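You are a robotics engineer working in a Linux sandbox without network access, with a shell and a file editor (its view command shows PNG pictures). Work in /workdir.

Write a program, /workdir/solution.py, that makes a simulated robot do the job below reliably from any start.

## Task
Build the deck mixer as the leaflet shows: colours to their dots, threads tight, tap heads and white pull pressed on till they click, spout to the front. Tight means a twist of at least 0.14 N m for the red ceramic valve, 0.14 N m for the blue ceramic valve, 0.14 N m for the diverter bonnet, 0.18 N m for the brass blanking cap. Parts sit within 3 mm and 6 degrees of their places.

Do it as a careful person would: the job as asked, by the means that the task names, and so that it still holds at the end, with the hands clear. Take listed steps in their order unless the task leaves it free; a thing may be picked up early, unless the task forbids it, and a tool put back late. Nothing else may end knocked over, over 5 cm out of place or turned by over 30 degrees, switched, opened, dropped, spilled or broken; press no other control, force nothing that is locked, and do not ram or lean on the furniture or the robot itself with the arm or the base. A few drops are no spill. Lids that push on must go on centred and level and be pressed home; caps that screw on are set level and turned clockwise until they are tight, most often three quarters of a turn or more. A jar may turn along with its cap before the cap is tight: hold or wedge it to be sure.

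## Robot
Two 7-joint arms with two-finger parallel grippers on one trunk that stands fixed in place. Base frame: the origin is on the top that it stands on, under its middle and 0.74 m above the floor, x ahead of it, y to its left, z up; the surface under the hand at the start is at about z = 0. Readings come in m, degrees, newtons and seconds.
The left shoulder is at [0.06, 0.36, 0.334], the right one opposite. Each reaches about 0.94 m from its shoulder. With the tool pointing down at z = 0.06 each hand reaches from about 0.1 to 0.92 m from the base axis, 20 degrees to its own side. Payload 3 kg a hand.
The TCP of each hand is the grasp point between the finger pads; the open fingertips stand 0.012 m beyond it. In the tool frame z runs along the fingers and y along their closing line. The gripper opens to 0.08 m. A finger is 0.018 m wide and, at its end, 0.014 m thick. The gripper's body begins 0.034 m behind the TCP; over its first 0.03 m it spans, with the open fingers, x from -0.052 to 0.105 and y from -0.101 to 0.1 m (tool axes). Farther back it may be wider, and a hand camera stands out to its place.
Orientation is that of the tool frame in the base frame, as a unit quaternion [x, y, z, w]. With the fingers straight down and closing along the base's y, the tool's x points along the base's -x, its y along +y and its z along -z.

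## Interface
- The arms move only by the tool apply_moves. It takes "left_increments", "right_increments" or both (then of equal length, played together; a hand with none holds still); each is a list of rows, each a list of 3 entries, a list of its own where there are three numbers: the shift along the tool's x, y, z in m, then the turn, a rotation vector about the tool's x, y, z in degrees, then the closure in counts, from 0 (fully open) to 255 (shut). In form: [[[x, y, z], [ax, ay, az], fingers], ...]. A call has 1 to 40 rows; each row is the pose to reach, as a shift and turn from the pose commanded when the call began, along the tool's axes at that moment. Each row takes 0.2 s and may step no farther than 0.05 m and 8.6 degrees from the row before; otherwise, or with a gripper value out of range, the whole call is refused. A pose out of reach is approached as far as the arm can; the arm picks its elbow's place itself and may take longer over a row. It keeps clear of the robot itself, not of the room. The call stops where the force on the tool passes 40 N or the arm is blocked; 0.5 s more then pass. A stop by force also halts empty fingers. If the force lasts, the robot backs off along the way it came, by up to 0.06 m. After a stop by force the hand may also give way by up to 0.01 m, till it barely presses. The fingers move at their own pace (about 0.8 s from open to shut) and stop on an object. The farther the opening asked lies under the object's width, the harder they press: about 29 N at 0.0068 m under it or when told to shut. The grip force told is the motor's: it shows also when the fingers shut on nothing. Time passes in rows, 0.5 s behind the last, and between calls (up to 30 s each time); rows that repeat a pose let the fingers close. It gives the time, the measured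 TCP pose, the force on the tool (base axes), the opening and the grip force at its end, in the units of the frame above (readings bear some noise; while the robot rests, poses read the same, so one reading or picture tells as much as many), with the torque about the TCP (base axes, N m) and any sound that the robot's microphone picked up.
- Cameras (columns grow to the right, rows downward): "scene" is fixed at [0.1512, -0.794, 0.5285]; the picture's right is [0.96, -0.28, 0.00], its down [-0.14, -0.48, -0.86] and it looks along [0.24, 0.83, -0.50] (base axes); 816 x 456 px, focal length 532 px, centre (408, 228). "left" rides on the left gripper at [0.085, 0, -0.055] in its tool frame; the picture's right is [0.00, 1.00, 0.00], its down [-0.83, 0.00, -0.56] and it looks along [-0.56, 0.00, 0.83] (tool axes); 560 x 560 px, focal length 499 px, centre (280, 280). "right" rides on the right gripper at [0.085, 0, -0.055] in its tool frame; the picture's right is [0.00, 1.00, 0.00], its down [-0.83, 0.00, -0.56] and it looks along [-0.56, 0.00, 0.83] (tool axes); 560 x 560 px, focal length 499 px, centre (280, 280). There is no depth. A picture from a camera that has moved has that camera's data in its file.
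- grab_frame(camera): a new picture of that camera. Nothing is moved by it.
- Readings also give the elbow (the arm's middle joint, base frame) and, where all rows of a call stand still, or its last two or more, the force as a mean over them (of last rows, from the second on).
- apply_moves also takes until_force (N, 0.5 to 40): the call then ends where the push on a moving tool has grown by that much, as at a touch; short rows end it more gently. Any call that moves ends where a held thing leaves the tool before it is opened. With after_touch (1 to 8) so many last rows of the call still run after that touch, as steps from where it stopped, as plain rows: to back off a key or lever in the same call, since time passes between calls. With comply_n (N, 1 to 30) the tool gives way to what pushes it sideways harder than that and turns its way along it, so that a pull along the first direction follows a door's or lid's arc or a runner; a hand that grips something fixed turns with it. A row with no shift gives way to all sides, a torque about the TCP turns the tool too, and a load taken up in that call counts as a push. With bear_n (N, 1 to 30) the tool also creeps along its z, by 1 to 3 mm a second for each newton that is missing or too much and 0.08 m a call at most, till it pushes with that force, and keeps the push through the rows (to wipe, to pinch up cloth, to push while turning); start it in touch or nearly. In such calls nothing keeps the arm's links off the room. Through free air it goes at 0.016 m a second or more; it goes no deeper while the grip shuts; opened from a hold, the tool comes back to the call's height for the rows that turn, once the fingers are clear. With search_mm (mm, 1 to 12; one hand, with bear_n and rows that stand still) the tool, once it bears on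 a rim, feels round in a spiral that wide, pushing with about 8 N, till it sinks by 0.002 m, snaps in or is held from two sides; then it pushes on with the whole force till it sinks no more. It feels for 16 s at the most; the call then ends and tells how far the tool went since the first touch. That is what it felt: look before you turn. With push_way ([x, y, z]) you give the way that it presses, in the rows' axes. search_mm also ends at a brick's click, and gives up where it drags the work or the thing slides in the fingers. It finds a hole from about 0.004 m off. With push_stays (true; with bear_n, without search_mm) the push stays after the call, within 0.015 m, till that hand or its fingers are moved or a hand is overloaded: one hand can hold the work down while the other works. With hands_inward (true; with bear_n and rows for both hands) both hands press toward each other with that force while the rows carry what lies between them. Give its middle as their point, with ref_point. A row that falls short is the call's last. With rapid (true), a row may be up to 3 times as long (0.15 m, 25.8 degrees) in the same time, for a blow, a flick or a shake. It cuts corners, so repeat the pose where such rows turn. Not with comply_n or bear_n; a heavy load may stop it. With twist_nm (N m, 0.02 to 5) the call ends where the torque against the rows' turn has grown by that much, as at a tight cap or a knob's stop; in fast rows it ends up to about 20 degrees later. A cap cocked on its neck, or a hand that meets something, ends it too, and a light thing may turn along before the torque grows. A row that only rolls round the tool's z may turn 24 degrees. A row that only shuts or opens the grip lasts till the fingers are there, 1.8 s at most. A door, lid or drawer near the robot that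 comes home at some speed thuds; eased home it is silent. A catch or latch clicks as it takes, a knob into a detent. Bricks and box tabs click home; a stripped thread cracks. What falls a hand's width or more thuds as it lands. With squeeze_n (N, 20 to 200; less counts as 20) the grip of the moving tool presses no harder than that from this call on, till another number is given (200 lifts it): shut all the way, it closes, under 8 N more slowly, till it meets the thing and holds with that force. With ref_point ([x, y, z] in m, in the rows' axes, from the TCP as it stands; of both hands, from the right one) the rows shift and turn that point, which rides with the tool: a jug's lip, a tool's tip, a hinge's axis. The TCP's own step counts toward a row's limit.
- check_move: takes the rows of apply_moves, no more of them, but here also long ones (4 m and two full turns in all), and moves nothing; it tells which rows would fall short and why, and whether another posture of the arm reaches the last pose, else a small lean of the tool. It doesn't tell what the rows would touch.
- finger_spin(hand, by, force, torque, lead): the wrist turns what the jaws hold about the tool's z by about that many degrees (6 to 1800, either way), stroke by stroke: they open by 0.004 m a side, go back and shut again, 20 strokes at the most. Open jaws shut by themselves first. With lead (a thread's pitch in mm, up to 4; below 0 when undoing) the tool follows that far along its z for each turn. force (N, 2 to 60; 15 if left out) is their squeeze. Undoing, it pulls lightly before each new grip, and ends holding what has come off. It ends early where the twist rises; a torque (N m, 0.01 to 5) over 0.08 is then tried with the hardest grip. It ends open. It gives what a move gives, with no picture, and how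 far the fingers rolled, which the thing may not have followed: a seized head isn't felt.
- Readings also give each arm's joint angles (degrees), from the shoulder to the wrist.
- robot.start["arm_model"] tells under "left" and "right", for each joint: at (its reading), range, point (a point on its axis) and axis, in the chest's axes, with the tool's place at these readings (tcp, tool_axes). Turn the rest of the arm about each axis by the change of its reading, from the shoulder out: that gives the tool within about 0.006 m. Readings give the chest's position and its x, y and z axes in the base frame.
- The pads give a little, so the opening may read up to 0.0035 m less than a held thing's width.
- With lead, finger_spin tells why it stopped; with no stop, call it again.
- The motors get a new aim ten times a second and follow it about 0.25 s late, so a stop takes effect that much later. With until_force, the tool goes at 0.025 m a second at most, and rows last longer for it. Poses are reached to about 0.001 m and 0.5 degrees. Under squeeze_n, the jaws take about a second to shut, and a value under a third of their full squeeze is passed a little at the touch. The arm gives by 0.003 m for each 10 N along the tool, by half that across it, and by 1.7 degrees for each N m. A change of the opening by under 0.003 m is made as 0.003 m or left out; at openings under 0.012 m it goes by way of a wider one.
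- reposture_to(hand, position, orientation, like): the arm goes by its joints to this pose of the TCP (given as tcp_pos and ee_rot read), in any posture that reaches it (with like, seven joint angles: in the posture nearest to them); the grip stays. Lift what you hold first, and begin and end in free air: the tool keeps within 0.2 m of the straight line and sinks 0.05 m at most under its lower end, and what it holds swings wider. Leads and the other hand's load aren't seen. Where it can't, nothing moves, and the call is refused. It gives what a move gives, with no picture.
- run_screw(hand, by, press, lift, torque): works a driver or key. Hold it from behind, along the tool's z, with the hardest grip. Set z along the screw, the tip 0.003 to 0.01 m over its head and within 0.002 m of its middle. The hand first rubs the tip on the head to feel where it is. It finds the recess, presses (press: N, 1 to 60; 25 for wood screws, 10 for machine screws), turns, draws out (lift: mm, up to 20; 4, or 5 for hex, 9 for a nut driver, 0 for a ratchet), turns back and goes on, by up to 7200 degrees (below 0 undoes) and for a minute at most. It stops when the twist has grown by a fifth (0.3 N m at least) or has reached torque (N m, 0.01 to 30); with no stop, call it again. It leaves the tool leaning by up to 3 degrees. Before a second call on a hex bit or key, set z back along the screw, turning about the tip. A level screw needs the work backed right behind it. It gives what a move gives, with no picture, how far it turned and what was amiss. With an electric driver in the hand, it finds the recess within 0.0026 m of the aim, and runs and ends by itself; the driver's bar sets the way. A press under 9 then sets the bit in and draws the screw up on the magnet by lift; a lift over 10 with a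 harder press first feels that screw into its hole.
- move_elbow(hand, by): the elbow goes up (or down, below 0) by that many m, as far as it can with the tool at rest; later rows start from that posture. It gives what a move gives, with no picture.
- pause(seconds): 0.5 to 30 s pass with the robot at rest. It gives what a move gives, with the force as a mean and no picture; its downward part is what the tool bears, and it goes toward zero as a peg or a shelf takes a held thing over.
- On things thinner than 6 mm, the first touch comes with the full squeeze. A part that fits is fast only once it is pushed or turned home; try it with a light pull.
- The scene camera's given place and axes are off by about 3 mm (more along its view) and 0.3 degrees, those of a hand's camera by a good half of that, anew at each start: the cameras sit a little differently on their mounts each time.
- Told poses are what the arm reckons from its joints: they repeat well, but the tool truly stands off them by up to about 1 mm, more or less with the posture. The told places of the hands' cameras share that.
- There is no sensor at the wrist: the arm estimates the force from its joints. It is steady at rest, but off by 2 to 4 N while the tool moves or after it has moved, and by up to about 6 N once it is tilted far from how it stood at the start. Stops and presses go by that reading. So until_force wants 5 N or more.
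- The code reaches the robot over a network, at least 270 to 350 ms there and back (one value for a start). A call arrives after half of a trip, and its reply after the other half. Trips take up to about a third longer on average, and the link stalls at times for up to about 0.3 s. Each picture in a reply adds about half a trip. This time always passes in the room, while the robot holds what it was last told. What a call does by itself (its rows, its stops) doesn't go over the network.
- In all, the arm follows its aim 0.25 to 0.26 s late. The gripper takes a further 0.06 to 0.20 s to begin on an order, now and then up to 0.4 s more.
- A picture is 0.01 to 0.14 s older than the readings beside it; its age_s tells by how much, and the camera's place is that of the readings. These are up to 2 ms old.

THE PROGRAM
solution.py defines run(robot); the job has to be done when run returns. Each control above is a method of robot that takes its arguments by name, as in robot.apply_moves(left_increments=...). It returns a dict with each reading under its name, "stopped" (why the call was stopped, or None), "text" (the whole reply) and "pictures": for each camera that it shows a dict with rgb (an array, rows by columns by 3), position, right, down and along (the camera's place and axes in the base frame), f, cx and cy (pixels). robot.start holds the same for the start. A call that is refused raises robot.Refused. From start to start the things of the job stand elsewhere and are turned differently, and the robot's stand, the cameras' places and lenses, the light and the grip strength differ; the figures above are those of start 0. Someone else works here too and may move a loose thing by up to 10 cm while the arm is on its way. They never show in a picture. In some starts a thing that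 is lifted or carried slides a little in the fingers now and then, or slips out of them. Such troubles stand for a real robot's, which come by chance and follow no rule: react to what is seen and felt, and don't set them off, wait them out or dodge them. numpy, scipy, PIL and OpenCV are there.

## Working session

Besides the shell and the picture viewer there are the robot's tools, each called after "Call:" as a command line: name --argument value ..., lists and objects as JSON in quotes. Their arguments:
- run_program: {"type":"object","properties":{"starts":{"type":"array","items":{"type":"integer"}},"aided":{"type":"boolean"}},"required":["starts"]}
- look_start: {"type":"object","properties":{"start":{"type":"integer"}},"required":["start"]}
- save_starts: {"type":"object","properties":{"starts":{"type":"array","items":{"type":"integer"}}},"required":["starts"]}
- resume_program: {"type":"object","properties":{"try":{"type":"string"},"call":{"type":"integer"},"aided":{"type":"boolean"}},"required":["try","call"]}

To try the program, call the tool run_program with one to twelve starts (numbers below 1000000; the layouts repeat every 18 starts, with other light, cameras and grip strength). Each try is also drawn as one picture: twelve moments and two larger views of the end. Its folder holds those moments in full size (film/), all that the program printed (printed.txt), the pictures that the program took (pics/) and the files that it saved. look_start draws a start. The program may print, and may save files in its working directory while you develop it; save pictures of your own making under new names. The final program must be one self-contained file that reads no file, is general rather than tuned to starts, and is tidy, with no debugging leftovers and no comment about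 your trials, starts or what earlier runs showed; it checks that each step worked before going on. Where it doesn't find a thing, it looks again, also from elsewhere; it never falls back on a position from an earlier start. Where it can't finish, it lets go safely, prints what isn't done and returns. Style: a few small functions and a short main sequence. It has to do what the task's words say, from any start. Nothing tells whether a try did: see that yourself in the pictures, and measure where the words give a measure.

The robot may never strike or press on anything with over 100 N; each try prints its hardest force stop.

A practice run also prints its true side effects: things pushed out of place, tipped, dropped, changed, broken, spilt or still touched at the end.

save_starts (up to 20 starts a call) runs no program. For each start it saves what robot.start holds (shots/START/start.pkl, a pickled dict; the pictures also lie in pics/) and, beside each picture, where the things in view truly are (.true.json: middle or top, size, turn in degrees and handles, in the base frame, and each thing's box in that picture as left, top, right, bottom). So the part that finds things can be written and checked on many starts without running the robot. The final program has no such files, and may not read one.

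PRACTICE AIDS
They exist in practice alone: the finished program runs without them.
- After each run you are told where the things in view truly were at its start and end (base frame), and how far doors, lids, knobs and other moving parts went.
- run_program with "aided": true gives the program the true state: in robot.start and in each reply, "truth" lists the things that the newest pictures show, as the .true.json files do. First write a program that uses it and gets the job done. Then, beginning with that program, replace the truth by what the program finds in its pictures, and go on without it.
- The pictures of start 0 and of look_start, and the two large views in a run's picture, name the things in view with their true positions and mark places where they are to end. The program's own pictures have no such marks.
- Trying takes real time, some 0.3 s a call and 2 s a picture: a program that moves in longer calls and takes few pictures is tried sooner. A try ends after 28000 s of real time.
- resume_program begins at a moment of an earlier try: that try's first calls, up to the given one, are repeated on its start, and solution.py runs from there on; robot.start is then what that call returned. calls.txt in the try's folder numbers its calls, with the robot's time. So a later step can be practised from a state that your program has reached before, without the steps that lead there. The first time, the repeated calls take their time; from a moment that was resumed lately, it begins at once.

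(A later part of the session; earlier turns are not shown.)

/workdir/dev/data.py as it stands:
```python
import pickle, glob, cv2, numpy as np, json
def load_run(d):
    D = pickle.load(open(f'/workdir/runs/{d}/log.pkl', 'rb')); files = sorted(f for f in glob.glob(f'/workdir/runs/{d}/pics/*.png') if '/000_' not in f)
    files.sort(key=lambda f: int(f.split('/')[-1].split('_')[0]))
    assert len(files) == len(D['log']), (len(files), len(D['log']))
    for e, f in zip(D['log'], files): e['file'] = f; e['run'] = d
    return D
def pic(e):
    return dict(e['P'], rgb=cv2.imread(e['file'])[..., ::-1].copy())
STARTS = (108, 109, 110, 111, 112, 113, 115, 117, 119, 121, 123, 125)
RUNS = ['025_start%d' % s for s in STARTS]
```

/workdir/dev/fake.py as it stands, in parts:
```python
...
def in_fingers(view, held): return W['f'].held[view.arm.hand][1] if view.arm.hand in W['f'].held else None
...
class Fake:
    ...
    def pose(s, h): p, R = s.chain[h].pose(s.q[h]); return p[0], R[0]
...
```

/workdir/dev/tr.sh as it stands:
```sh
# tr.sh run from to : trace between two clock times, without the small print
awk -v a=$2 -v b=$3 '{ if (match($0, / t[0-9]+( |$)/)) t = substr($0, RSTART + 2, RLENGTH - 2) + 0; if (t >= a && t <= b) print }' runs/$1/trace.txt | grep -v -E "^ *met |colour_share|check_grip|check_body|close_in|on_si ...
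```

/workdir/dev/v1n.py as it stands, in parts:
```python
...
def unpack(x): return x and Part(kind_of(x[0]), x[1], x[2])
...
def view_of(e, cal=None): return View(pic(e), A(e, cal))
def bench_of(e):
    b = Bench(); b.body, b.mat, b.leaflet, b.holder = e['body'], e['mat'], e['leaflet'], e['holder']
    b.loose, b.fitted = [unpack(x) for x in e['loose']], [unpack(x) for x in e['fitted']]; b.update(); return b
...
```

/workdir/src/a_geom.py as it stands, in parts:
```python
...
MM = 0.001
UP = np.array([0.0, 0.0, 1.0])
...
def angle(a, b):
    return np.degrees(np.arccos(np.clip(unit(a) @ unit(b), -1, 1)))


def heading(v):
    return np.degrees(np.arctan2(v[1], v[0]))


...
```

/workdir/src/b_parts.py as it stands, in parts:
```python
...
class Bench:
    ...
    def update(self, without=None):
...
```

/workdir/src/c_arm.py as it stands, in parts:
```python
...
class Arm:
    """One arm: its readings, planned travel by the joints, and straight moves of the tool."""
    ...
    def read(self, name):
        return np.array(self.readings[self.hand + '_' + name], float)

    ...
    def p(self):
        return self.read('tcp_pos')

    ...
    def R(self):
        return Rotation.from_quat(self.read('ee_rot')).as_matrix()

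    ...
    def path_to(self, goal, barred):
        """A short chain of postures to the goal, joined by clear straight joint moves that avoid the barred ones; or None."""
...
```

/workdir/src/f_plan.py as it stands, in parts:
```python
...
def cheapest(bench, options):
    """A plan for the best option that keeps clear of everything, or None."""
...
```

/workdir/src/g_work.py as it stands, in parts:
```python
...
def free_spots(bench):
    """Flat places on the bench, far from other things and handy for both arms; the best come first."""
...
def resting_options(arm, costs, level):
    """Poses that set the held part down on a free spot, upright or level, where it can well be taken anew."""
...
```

```bash
cd /workdir; sh dev/tr.sh 029_start131 0 225 220; cat dev/fake.py | head -120; cat dev/dry.sh
```

```text
carry_out 0 black seat seal@(0, 100) t0
 take_stock black seat seal@(0, 100) t0
 survey t0
 mat [344.7639 5.0628 0. ] yaw -0.06
 body [299.7173 5.2206 0. ] yaw -0.03
 leaflet [507.197 1.4827 0. ] yaw -0.68
 <chrome shroud foot [178.3 221.8 0. ] mid [178.3 221.8 18.5] tilt 0.0 hd 0>
 <chrome shroud foot [ 439.9 -425.6 0. ] mid [ 439.9 -425.6 18.5] tilt 0.0 hd 0>
 <red tap head foot [329.9 290.7 6. ] mid [329.9 290.7 19.5] tilt 0.0 hd 0>
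 <swivel spout foot [ 440.7 -300.5 6.6] mid [ 438.6 -300.5 42.6] tilt 3.3 hd 1>
 <blue tap head foot [ 255. -315.9 6. ] mid [ 255. -315.9 19.5] tilt 0.0 hd 0>
 <brass blanking cap foot [452.9 -4.5 6. ] mid [452.9 -4.5 16.4] tilt 0.0 hd 0>
 <diverter bonnet foot [383.6 436.3 0. ] mid [383.6 436.3 8.1] tilt 0.0 hd 0>
 <red ceramic valve foot [ 273.1 -397.8 14.5] mid [ 252. -390. 14.3] tilt 90.5 hd 160>
 <blue ceramic valve foot [204.2 297.2 17.6] mid [182.4 300.7 13.6] tilt 100.4 hd 171>
 <white diverter pull foot [415.2 310.4 6. ] mid [415.2 310.4 15. ] tilt 0.0 hd 0>
 <black seat seal foot [ 254.6 -180.5 6. ] mid [ 254.6 -180.5 11. ] tilt 0.0 hd 0>
 <black seat seal foot [279. 209.7 6. ] mid [279. 209.7 11. ] tilt 0.0 hd 0>
 <green check valve foot [ 406.6 -106. 6. ] mid [ 406.6 -106. 18. ] tilt 0.0 hd 0>
 <diverter piston foot [429.6 124.1 6. ] mid [429.6 124.1 27.5] tilt 0.0 hd 0>
 cameras [array([-0.4412, 0.0948, -1.3459]), array([ 0.48 , -1.6424, 0.061 ])]
 place black seat seal@(0, 100) t70
 fetch black seat seal@(0, 100) t70
 fitting_costs -> {'left': 84.4516, 'right': 1.0}
 take <black seat seal foot [279. 209.7 6. ] mid [279. 209.7 11. ] tilt 0.0 hd 0> {'left': 84.4516, 'right': 1.0} t70
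 reach -> <c1 right p [279. 209.7 23. ] yaw 60 lean 0> [ 70. 32. -1. 114. 0. 34. 9.]
 pic 16 t107 [('black seat seal', [279.0, 209.0, 11.0], [0.006, 0.016], 57.0, 0), ('B', [316.0, 5.0, 34.0], [0.006, 0.061], -90.0, 0)]
 seen_closely -> <black seat seal foot [279.4 209.1 6. ] mid [279.4 209.1 11. ] tilt 0.0 hd 0>
 t111 r {'until_force': 10} [279.5 209. 22.9] yaw 60.1 F [-0.2 0.1 0.2] Tz 0.14 w 0.036 g 0.0 
 t114 r {'squeeze_n': 30} [279.6 209. 23. ] yaw 60.1 F [-0.3 -0.1 0.2] Tz 0.15 w 0.0213 g 27.2 
 pic 17 t116 [('black seat seal', [279.0, 209.0, 71.0], [0.066, 0.077], 57.0, 0), ('B', [316.0, 5.0, 34.0], [0.006, 0.061], -90.0, 0)]
 in_fingers -> <black seat seal foot [-0.4 -0.3 16.9] mid [-0.4 -0.3 11.9] tilt 179.9 hd 0>
 take -> right
 fetch -> right
 insert right black seat seal@(0, 100) t116
 reach -> <c0 right p [299.4 105.5 69.5] yaw 0 lean 0> [ 56. 15. 7. 133. -3. 32. 65.]
 pic 18 t123 [('black seat seal', [300.0, 106.0, 118.0], [0.113, 0.123], -3.0, 1), ('B', [316.0, 5.0, 34.0], [0.006, 0.061], -90.0, 0)]
 in_fingers -> <black seat seal foot [-0.3 -0.1 16.9] mid [-0.3 -0.1 11.9] tilt 179.9 hd 0>
 pic 19 t123 [('black seat seal', [300.0, 106.0, 118.0], [0.113, 0.123], -3.0, 1), ('B', [316.0, 5.0, 34.0], [0.006, 0.061], -90.0, 0)]
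 relocate_body -> True body [299.8934 5.0007 0.5338] yaw 0.06 met 0.84
 t129 r {'until_force': 12} [299.2 105.3 74.7] yaw -0.1 F [ 0. 0.2 -0.3] Tz -0.04 w 0.0213 g 27.1 
 t131 r {'until_force': 8} [299.2 104.9 64.3] yaw 0.3 F [0.6 0.6 1.5] Tz -0.03 w 0.0213 g 27.2 
 inspect right black seat seal@(0, 100) t135
 pic 20 t135 [('black seat seal', [299.0, 105.0, 41.0], [0.036, 0.046], -3.0, 0), ('B', [316.0, 5.0, 34.0], [0.006, 0.061], -90.0, 0)]
 relocate_body -> True body [300.0671 5.1541 0.5697] yaw 0.12 met 0.83
 on_site -> <black seat seal foot [ -0.4 100. 35.3] mid [-0.4 99.9 40.3] tilt 0.5 hd -104>
 inspect -> <black seat seal foot [ -0.4 100. 35.3] mid [-0.4 99.9 40.3] tilt 0.5 hd -104>
 drive_home black seat seal@(0, 100) t135
carry_out -> True
carry_out 1 black seat seal@(0, -100) t135
 place black seat seal@(0, -100) t135
 fetch black seat seal@(0, -100) t135
 fitting_costs -> {'left': 1.0, 'right': 43.7772}
 take <black seat seal foot [ 254.6 -180.5 6. ] mid [ 254.6 -180.5 11. ] tilt 0.0 hd 0> {'left': 1.0, 'right': 43.7772} t135
 reach -> <c1 left p [ 254.6 -180.5 23. ] yaw -75 lean 0> [ 70. 27. 0. 122. 1. 31. -5.]
 pic 21 t153 [('black seat seal', [255.0, -180.0, 11.0], [0.006, 0.016], -90.0, 0), ('B', [316.0, 5.0, 34.0], [0.006, 0.061], -90.0, 0)]
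 seen_closely -> <black seat seal foot [ 255.9 -180.7 6. ] mid [ 255.9 -180.7 11. ] tilt 0.0 hd 0>
 t158 l {'until_force': 10} [ 256. -180.3 23. ] yaw -75.0 F [1.2 0.1 1.4] Tz 0.01 w 0.0358 g 0.1 
 t160 l {'squeeze_n': 30} [ 256.7 -180.2 23.1] yaw -75.0 F [ 1.7 -0.1 0.6] Tz 0.12 w 0.0204 g 27.8 
 pic 22 t162 [('black seat seal', [255.0, -180.0, 70.0], [0.065, 0.076], -91.0, 1), ('B', [316.0, 5.0, 34.0], [0.006, 0.061], -90.0, 0)]
 in_fingers -> <black seat seal foot [-0.2 0.4 17.2] mid [-0.2 0.4 12.2] tilt 180.0 hd 0>
 take -> left
 fetch -> left
 insert left black seat seal@(0, -100) t162
 reach -> <c0 left p [300.1 -95.3 70.1] yaw 0 lean 0> [ 61. 14. 1. 134. -0. 32. 63.]
 pic 23 t170 [('black seat seal', [299.0, -96.0, 118.0], [0.113, 0.124], -16.0, 0), ('B', [316.0, 5.0, 34.0], [0.006, 0.061], -90.0, 0)]
 in_fingers -> <black seat seal foot [-0. 0.2 17.4] mid [-0. 0.2 12.4] tilt 180.0 hd 0>
 pic 24 t170 [('black seat seal', [299.0, -96.0, 118.0], [0.113, 0.124], -16.0, 0), ('B', [316.0, 5.0, 34.0], [0.006, 0.061], -90.0, 0)]
 relocate_body -> True body [300.293 5.2794 0.0155] yaw 0.10 met 0.83
 t176 l {'until_force': 12} [301.1 -95.1 74.8] yaw -0.1 F [0.5 1.7 0.7] Tz 0.1 w 0.0203 g 27.0 
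 t178 l {'until_force': 8} [301.2 -95.7 64.3] yaw -0.1 F [1.6 0.2 3.1] Tz 0.08 w 0.0199 g 26.3 
 inspect left black seat seal@(0, -100) t182
 pic 25 t182 [('black seat seal', [299.0, -95.0, 41.0], [0.036, 0.046], -22.0, 0), ('B', [316.0, 5.0, 34.0], [0.006, 0.061], -90.0, 0)]
 relocate_body -> True body [300.1885 5.2798 0.3505] yaw 0.04 met 0.80
 on_site -> <black seat seal foot [ -0.7 -100.1 35.4] mid [ -0.7 -100.1 40.4] tilt 0.5 hd -47>
 inspect -> <black seat seal foot [ -0.7 -100.1 35.4] mid [ -0.7 -100.1 40.4] tilt 0.5 hd -47>
 drive_home black seat seal@(0, -100) t182
carry_out -> True
carry_out 2 red ceramic valve@(0, 100) t182
 place red ceramic valve@(0, 100) t182
 fetch red ceramic valve@(0, 100) t182
 fitting_costs -> {'left': 57.7644, 'right': 1.0}
 take <red ceramic valve foot [ 273.1 -397.8 14.5] mid [ 252. -390. 14.3] tilt 90.5 hd 160> {'left': 57.7644, 'right': 1.0} t182
 reach -> <c684 right p [ 253.4 -390.5 15.9] yaw -32 lean 48> [-16. 15. -4. 152. 12. 60. 2.]
 pic 26 t203 [('red ceramic valve', [252.0, -389.0, 13.0], [0.0, 0.027], -111.0, 90), ('B', [316.0, 5.0, 34.0], [0.006, 0.061], -90.0, 0)]
 pic 27 t206 [('red ceramic valve', [252.0, -389.0, 13.0], [0.0, 0.027], -111.0, 90), ('B', [316.0, 5.0, 34.0], [0.006, 0.061], -90.0, 0)]
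 seen_closely -> <red ceramic valve foot [ 272.5 -396.9 14.3] mid [ 251.5 -388.8 14. ] tilt 90.8 hd 159>
 t212 r {'until_force': 10} [ 253.3 -389.9 15.2] yaw -33.6 F [-1.1 0.4 -0.4] Tz -0.05 w 0.0464 g 0.1 
 t214 r {'squeeze_n': 30} [ 253.4 -390. 15.2] yaw -33.4 F [-0.8 0.5 -0.1] Tz -0.02 w 0.031 g 27.8 
 pic 28 t216 [('red ceramic valve', [288.0, -414.0, 54.0], [0.041, 0.068], -113.0, 90), ('B', [316.0, 5.0, 34.0], [0.006, 0.061], -90.0, 0)]
 in_fingers -> <red ceramic valve foot [-14.3 -1.2 -15.5] mid [ 0.1 -1.5 1.8] tilt 39.8 hd -1>
 take -> right
 put_down right {'left': 57.7644, 'right': 1.0} t216
 reach -> None
 reach -> None
 !! put_down TROUBLE no arm has a clear way to a free spot
 !! fetch TROUBLE no arm has a clear way to a free spot
 !! place TROUBLE no arm has a clear way to a free spot
 free_hands t216
 put_down right {'left': 1, 'right': 1} t222
 reach -> None
 reach -> None
 !! put_down TROUBLE no arm has a clear way to a free spot
 !! free_hands TROUBLE no arm has a clear way to a free spot
 free_hands t222
"""kinematic stand-in for dry runs of the planning; perception is replaced by the truth"""
import sys, pickle, numpy as np, time, os
text = ''.join(open('/workdir/src/' + f + '.py').read() for f in 'a_geom b_parts c_arm d_view e_find f_plan g_work'.split())
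exec(text.replace('#LOOKS\n', open('/workdir/dev/looks.txt').read()))
exec(open('/workdir/dev/truth.py').read().split('def make_arms')[0])
W = {}
def copy(p): return Part(p.kind, p.foot, p.axes.copy())
def nearest(part, pool): 
    pool = [x for x in pool if x.kind is part.kind]
    return min(pool, key=lambda x: np.linalg.norm(x.middle - part.middle)) if pool else None
def camera_error(view): return np.zeros(3)
def mat_tone(views): return np.zeros(3)
def find_mat(views): return W['f'].b.mat
def find_body(views, bench): return W['f'].b.body
def find_leaflet(views, bench): return W['f'].b.leaflet
def find_parts(views, bench, wanted): return [copy(x) for x in W['f'].b.loose if x.points[:, 2].min() < 0.02]
def seen_closely(views, bench, part): return copy(nearest(part, W['f'].b.loose))
def relocate_body(views, bench, others=()): STATE['met'] = 1; return True
def in_fingers(view, held): return W['f'].held[view.arm.hand][1] if view.arm.hand in W['f'].held else None
def on_site(views, bench, step):
    x = nearest(Part(step.kind, bench.on_body(step.site, step.rest), np.eye(3)), W['f'].b.loose).seen_from(*bench.body)
    if np.linalg.norm(x.foot[:2] / MM - step.site) < 3:
        return Part(x.kind, np.r_[x.foot[:2], (step.seat if any(f.f_code.co_name == 'drive_home' for f in frames()) else step.rest) * MM], x.axes)
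def frames():
    f = sys._getframe()
    while f: yield f; f = f.f_back
exec(open('/workdir/dev/trace.py').read())
class Fake:
    class Refused(Exception): pass
    def __init__(s, k):
        s.start = pickle.load(open(f'/workdir/shots/{k}/start.pkl', 'rb'))
        s.chain = {h: Chain(s.start['arm_model'][h], np.array(s.start['chest position'])) for h in ('left', 'right')}
        s.q = {h: np.array(s.start[h + '_joint angles'], float) for h in s.chain}; s.w = {h: 0.08 for h in s.chain}; s.held = {}; s.clock = 0
        T = pickle.load(open(f'/workdir/dev/t{k}.pkl', 'rb')); s.b = bench_from(T); s.fixed = [t for t in T if 'body' in t['name'] or 'leaflet' in t['name']]
        for kind in KINDS:
            while sum(p.kind is kind for p in s.b.loose) < kind.count:
                s.b.update(); foot = max(free_spots(s.b), key=lambda x: abs(x[1] - s.b.body[0][1])); s.b.loose.append(Part(kind, foot, np.eye(3)))
        s.start.update(s.reply()); s.twists = 0
    def pose(s, h): p, R = s.chain[h].pose(s.q[h]); return p[0], R[0]
    def reply(s, stopped=None, text='', tz=0):
        d = dict(stopped=stopped, text=text, clock=s.clock)
        for h in s.q:
            p, R = s.pose(h); d.update({h + '_tcp_pos': p, h + '_ee_rot': Rotation.from_matrix(R).as_quat(), h + '_joint angles': s.q[h], h + '_width': s.w[h], h + '_wrist_force': np.zeros(3), h + '_ft_torque': np.array([0, 0, tz]), h + '_gripper_force': 0})
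        return d
    def goto(s, h, p, R, seed=None):
        q, ok = s.chain[h].solve(p, R, s.q[h] if seed is None else seed, margin=1)
        if not ok[0]: print('!!! FAKE unreachable', h, p, s.q[h].round(0))
        s.q[h] = q[0]
        if h in s.held: part, rel = s.held[h]; n = rel.carried_by(*s.pose(h)); part.foot, part.axes = n.foot, n.axes
    def apply_moves(s, left_increments=None, right_increments=None, **o):
        h, rows = ('left', left_increments) if left_increments else ('right', right_increments)
        assert 1 <= len(rows) <= 40
        p0, R0 = s.pose(h); s.clock += 1; last = (np.zeros(3), np.zeros(3))
        for sh, tw, g in rows:
            assert np.linalg.norm(np.array(sh) - last[0]) < 0.05 and np.linalg.norm(np.array(tw) - last[1]) < (8.6 if np.abs(np.r_[sh, tw[:2]]).max() > 1e-9 else 24), (sh, tw, last); last = (sh, tw)
            s.clock += 0.2; s.goto(h, p0 + R0 @ sh, R0 @ Rotation.from_rotvec(tw, degrees=True).as_matrix()); w = 0.08 * (1 - g / 255); p, R = s.pose(h)
            if h in s.held:
                part = s.held[h][0]
                if w > s.w[h]:
                    del s.held[h]; s.w[h] = w
                    if part.points[:, 2].min() < 0.02:
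                        m = part.middle; part.axes = np.eye(3) if part.tilt < 25 else turn(UP, heading(part.axis)) @ turn([0, 1, 0], 90)
                        if part.tilt > 25: part.foot = m - part.axis * part.kind.height / 2
                        part.foot[2] += s.b.ground(part.foot) - part.points[:, 2].min()
            else:
                part = min(s.b.loose, key=lambda x: np.linalg.norm(x.points - p, axis=1).min())
                if g == 255 and 'squeeze_n' in o and np.linalg.norm(part.points - p, axis=1).min() < 0.02: s.held[h] = part, part.seen_from(p, R); s.w[h] = part.kind.width or 0.02
                else: s.w[h] = w
        tight = any(f.f_code.co_name == 'twist_borne' for f in frames()) and rows[0][2] == 255
        return s.reply('the torque grew by the amount asked' if 'twist_nm' in o and np.random.rand() < 0.3 else None, 'heard: snap' if 'bear_n' in o else '', 0.4 * tight)
    def reposture_to(s, hand, position, orientation, like):
        s.clock += 2.2; s.goto(hand, np.array(position), Rotation.from_quat(orientation).as_matrix(), np.array(like)); return s.reply()
    def check_move(s, **a): return dict(text='ok')
    def grab_frame(s, camera):
        p, R = s.pose(camera)
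        P = dict(rgb=np.zeros((56, 56, 3), np.uint8), position=p + R @ CAMERA_PLACE, right=R[:, 1], along=R @ CAMERA_ALONG, down=np.cross(R @ CAMERA_ALONG, R[:, 1]), f=499, cx=280, cy=280)
        return dict(s.reply(), pictures={camera: P})
for k in sys.argv[1:]:
    os.makedirs('/tmp/fake/' + k, exist_ok=True); os.chdir('/tmp/fake/' + k); OUT[0] = None; LOG.clear()
    t0 = time.time(); f = W['f'] = Fake(int(k)); print('=== layout', k)
    run(f)
    print('=== done', k, 'clock %.0f cpu %.0f' % (f.clock, time.time() - t0))
cd /workdir; export OMP_NUM_THREADS=1 OPENBLAS_NUM_THREADS=1
timeout 560 python3 -u dev/fake.py $1 > /tmp/f1.txt 2>&1 &
timeout 560 python3 -u dev/fake.py $2 > /tmp/f2.txt 2>&1; wait
cat /tmp/f1.txt /tmp/f2.txt
```

View /workdir/runs/029_start131/film.png

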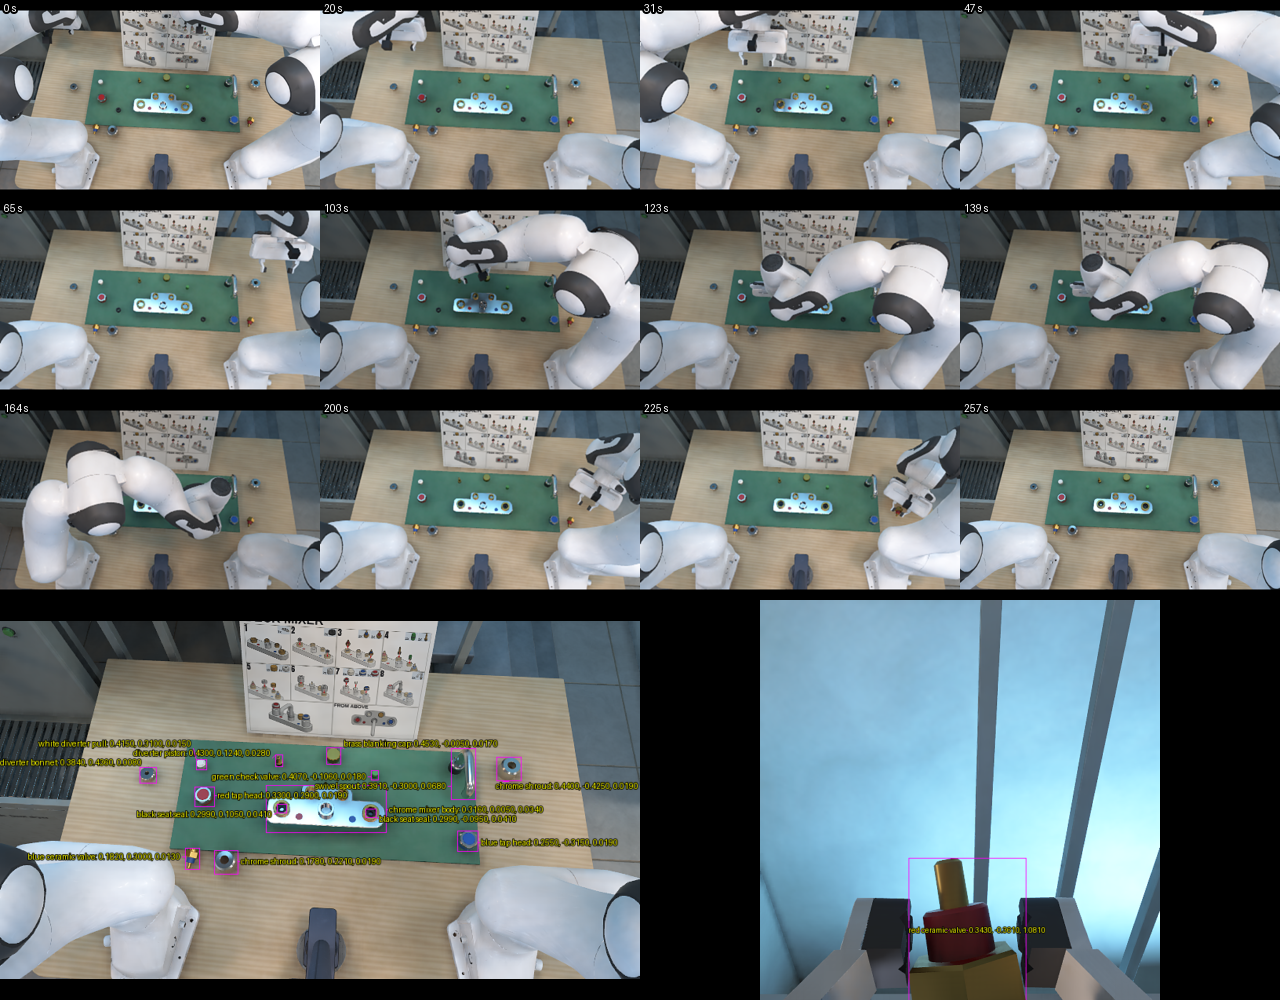

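```bash
cd /workdir; cat >> dev/v1n.py <<'EOF'
class NoRobot:
    class Refused(Exception): pass
def world(D, i):
    """bench with arms as at log entry i (planning only)"""
    e = D['log'][i]; b = bench_of(e); readings = {'arm_model': D['model'], 'chest position': D['chest']}
    b.arms = [Arm(NoRobot(), h, readings, b) for h in ('left', 'right')]
    for a in b.arms:
        q = e['q'][a.hand]; p, R = a.chain.pose(q)
        readings.update({a.hand + '_joint angles': q, a.hand + '_tcp_pos': p[0], a.hand + '_ee_rot': Rotation.from_matrix(R[0]).as_quat(), a.hand + '_width': 0.08})
        if a.hand == e['hand']:
            readings.update({a.hand + '_tcp_pos': e['p'], a.hand + '_ee_rot': Rotation.from_matrix(e['R']).as_quat(), a.hand + '_width': e['opening']}); a.held = unpack(e['held'])
    return b, next(a for a in b.arms if a.hand == e['hand'])
def sh(x):
    if isinstance(x, Part): return '<%s mid %s tilt %.1f hd %.0f>' % (x.kind.name, (x.middle / MM).round(1), x.tilt, heading(x.axis))
    if isinstance(x, Option): return '<c%.0f %s p %s yaw %.0f lean %.0f back %.3f>' % (x.cost, x.arm.hand, (x.p / MM).round(1), heading(-x.R[:, 0]), angle(x.R[:, 2], -UP), x.back)
    return x
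EOF
cat > dev/s1.py <<'EOF'
exec(open('/workdir/dev/v1n.py').read())
D = load_run('029_start131'); b, arm = world(D, 28)
arm.held = in_fingers(view_of(D['log'][28]), arm.held); print(sh(arm.held))
costs = dict(zip(b.arms, (57, 1)))
print(np.array(free_spots(b)))
for level in (False, True):
    t = time.time(); o = list(resting_options(arm, costs, level)); print(level, len(o), time.time() - t)
    print([sh(x) for x in sorted(o, key=first)[:5]])
    pl = cheapest(b, o); print(pl and (pl.cost, sh(pl.option), pl.posture))
    if pl:
        print(arm.path_to(pl.posture, []))
EOF
python3 dev/s1.py
```

```text
<red ceramic valve mid [ 0.1 -1.5  1.8] tilt 39.8 hd -1>
[[ 0.38 -0.19  0.01]
 [ 0.38  0.2   0.01]
 [ 0.32 -0.21  0.01]
 [ 0.26 -0.21  0.01]
 [ 0.28  0.21  0.01]
 [ 0.44 -0.18  0.01]
 [ 0.44  0.21  0.01]
 [ 0.43  0.06  0.01]
 [ 0.46 -0.07  0.01]
 [ 0.38  0.11  0.01]]
False 0 0.008921146392822266
[]
None
True 20 1.4801898002624512
['<c440 right p [441.5 211.5  26.6] yaw -0 lean 51 back 0.060>', '<c449 right p [ 259.5 -212.    26.6] yaw -150 lean 51 back 0.060>', '<c461 right p [456.5 -73.5  26.6] yaw -0 lean 51 back 0.060>', '<c464 right p [441.5 211.5  27.3] yaw -0 lean 54 back 0.060>', '<c473 right p [ 259.4 -212.1   27.3] yaw -150 lean 54 back 0.060>']
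None
```

```bash
cd /workdir; grep -n -B8 -A6 "left the tool" runs/029_start136/trace.txt | cut -c1-230 | head -40; echo; grep -n -B12 -A40 -m1 "left the tool" runs/029_start139/trace.txt | cut -c1-230; cat runs/029_start139/printed.txt
```

```text
640-            met 0.71
641-            met 0.72
642-            met 0.72
643-            met 0.72
644-          in_fingers -> <chrome shroud foot [ 0.5 -0.2 33.1] mid [ 0.6 -0.2 14.6] tilt 180.0 hd -0> cpu 0.1
645-      take -> right cpu 1.8
646-    fetch -> right cpu 2.1
647-    insert right chrome shroud@(0, 100) t1226
648:            t1233 r repos {} [288.   22.3 139.8] yaw 9.2 F [-0.5 -0.3 -0.9] Tz -0.05 w 0.0 g 17.4 stopped (right hand): the held thing left the tool; the commanded pose is now the measured one 
649:      !! reach TROUBLE stopped (right hand): the held thing left the tool; the commanded pose is now the measured one
650:    !! insert TROUBLE stopped (right hand): the held thing left the tool; the commanded pose is now the measured one
651:  !! place TROUBLE stopped (right hand): the held thing left the tool; the commanded pose is now the measured one
652-  free_hands t1233
653-  take_stock chrome shroud@(0, 100) t1237
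654-    reach -> <c0 right p [299.6   4.8  74.3] yaw -0 lean 0> [ 53.   3.   3. 149.  -0.  28.  57.] cpu 0.1
655-    inspect right chrome shroud@(0, 100) t1240
656-          pic 70 t1240 [('red ceramic valve', [300.0, 5.0, 69.0], [0.046, 0.091], 75.0, 0), ('chrome mixer body', [316.0, -95.0, 34.0], [0.006, 0.061], -90.0, 0)]
657-      on_site 1 views chrome shroud@(0, 100) t1240

890-              t1782 r apply {'until_force': 10} [ 255.  -514.9   27.5] yaw -90.1 F [-0.6 -2.4 -0.3] Tz -0.01 w 0.0565 g 0.0  
891-        close_in -> 0.0007 cpu 0.0
892-            t1784 r apply {'squeeze_n': 30} [ 255.  -515.    27.6] yaw -90.1 F [-0.7 -2.5 -0.2] Tz -0.01 w 0.0415 g 26.7  
893-            pic 103 t1786 [('blue tap head', [256.0, -554.0, 64.0], [0.051, 0.077], -90.0, 1), ('chrome mixer body', [315.0, -194.0, 34.0], [0.006, 0.061], -90.0, 0)]
894-        check_grip right t1786
895-            met 0.63
896-            met 0.67
897-            met 0.63
898-            met 0.67
899-          in_fingers -> <blue tap head foot [-15.    0.5  16.3] mid [-5.8  0.4  6.5] tilt 136.9 hd -0> cpu 0.1
900-      take -> right cpu 7.7
901-      put_down right {'left': 1.0, 'right': 300} t1786
902:              t1802 r repos {} [ 370.5 -559.2  192.9] yaw -57.5 F [ 0.3 -0.3 -0.9] Tz 0.11 w 0.0267 g 0.1 stopped (right hand): the held thing left the tool; the commanded pose is now the measured one heard: thud
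903-        !! reach TROUBLE stopped (right hand): the held thing left the tool; the commanded pose is now the measured one
904-      !! put_down TROUBLE stopped (right hand): the held thing left the tool; the commanded pose is now the measured one
905-    !! fetch TROUBLE stopped (right hand): the held thing left the tool; the commanded pose is now the measured one
906-  !! place TROUBLE stopped (right hand): the held thing left the tool; the commanded pose is now the measured one
907-  free_hands t1802
908-  take_stock blue tap head@(0, -100) t1806
909-    reach -> <c2 left p [ 297.8 -293.5  109.8] yaw -15 lean 0> [ 45.  40.  31.  90. -24.  56.  68.] cpu 1.1
910-    inspect left blue tap head@(0, -100) t1821
911-          pic 104 t1821 [('blue ceramic valve', [298.0, -294.0, 69.0], [0.046, 0.091], -16.0, 0), ('chrome mixer body', [315.0, -194.0, 34.0], [0.006, 0.061], -90.0, 0)]
912-      on_site 1 views blue tap head@(0, -100) t1821
913-        relocate_body -> True body [ 298.507  -193.2015   -0.1503] yaw -0.36 met 0.70 cpu 0.5
914-        colour_share -> 0.2194 met 0.08 cpu 0.1
915-        colour_share -> 0.2426 met 0.10 cpu 0.0
916-        colour_share -> 0.2275 met 0.10 cpu 0.0
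917-        colour_share -> 0.2532 met 0.09 cpu 0.0
918-        colour_share -> 0.1967 met 0.09 cpu 0.0
919-          pic 105 t1824 [('blue ceramic valve', [298.0, -294.0, 69.0], [0.046, 0.091], -16.0, 0), ('chrome mixer body', [315.0, -194.0, 34.0], [0.006, 0.061], -90.0, 0)]
920-          pic 106 t1829 [('blue ceramic valve', [298.0, -294.0, 69.0], [0.046, 0.091], -16.0, 0), ('chrome mixer body', [315.0, -194.0, 34.0], [0.006, 0.061], -90.0, 0)]
921-      on_site 3 views blue tap head@(0, -100) t1831
922-        relocate_body -> True body [ 298.4002 -193.3932    0.0816] yaw -0.36 met 0.64 cpu 1.5
923-        colour_share -> 0.1491 met 0.06 cpu 0.2
924-        colour_share -> 0.3054 met 0.10 cpu 0.0
925-        colour_share -> 0.2702 met 0.09 cpu 0.0
926-        colour_share -> 0.2682 met 0.09 cpu 0.0
927-        colour_share -> 0.1771 met 0.07 cpu 0.0
928-    survey t1831
929-       mat [ 343.7537 -194.499     0.    ] yaw -0.07
930-       body [ 297.7959 -193.9346    0.    ] yaw -0.41
931-       leaflet [ 513.7467 -112.1748    0.    ] yaw 0.81
932-       <swivel spout foot [ 436.1 -500.     6.6] mid [ 434.  -500.    42.6] tilt 3.3 hd 1>
933-       <white diverter pull foot [419.3  72.7   6. ] mid [419.3  72.7  15. ] tilt 0.0 hd 0>
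934-       <blue tap head foot [ 59.7 288.6   0. ] mid [ 59.7 288.6  13.4] tilt 0.0 hd 0>
935-       cameras [array([ 0.6221, -1.4258, -0.8494]), array([-0.0725, -0.4169,  0.4404])]
936-  place blue tap head@(0, -100) t1898
937-    fetch blue tap head@(0, -100) t1898
938-      fitting_costs -> {'left': 1.0, 'right': 300} cpu 1.2
939-      take <blue tap head foot [ 59.7 288.6   0. ] mid [ 59.7 288.6  13.4] tilt 0.0 hd 0> {'left': 1.0, 'right': 300} t1898
940-        reach -> None cpu 11.1
941-        reach -> None cpu 70.0
942-      !! take TROUBLE no arm has a clear way to the blue tap head
blue tap head: stopped (right hand): the held thing left the tool; the commanded pose is now the measured one
blue tap head: no arm has a clear way to the blue tap head
blue tap head: no arm has a clear way to the blue tap head
blue tap head: no arm has a clear way to the blue tap head
blue tap head: no arm has a clear way to the blue tap head
blue tap head: no arm has a clear way to the blue tap head
Not done: blue tap head, white diverter pull, swivel spout
```

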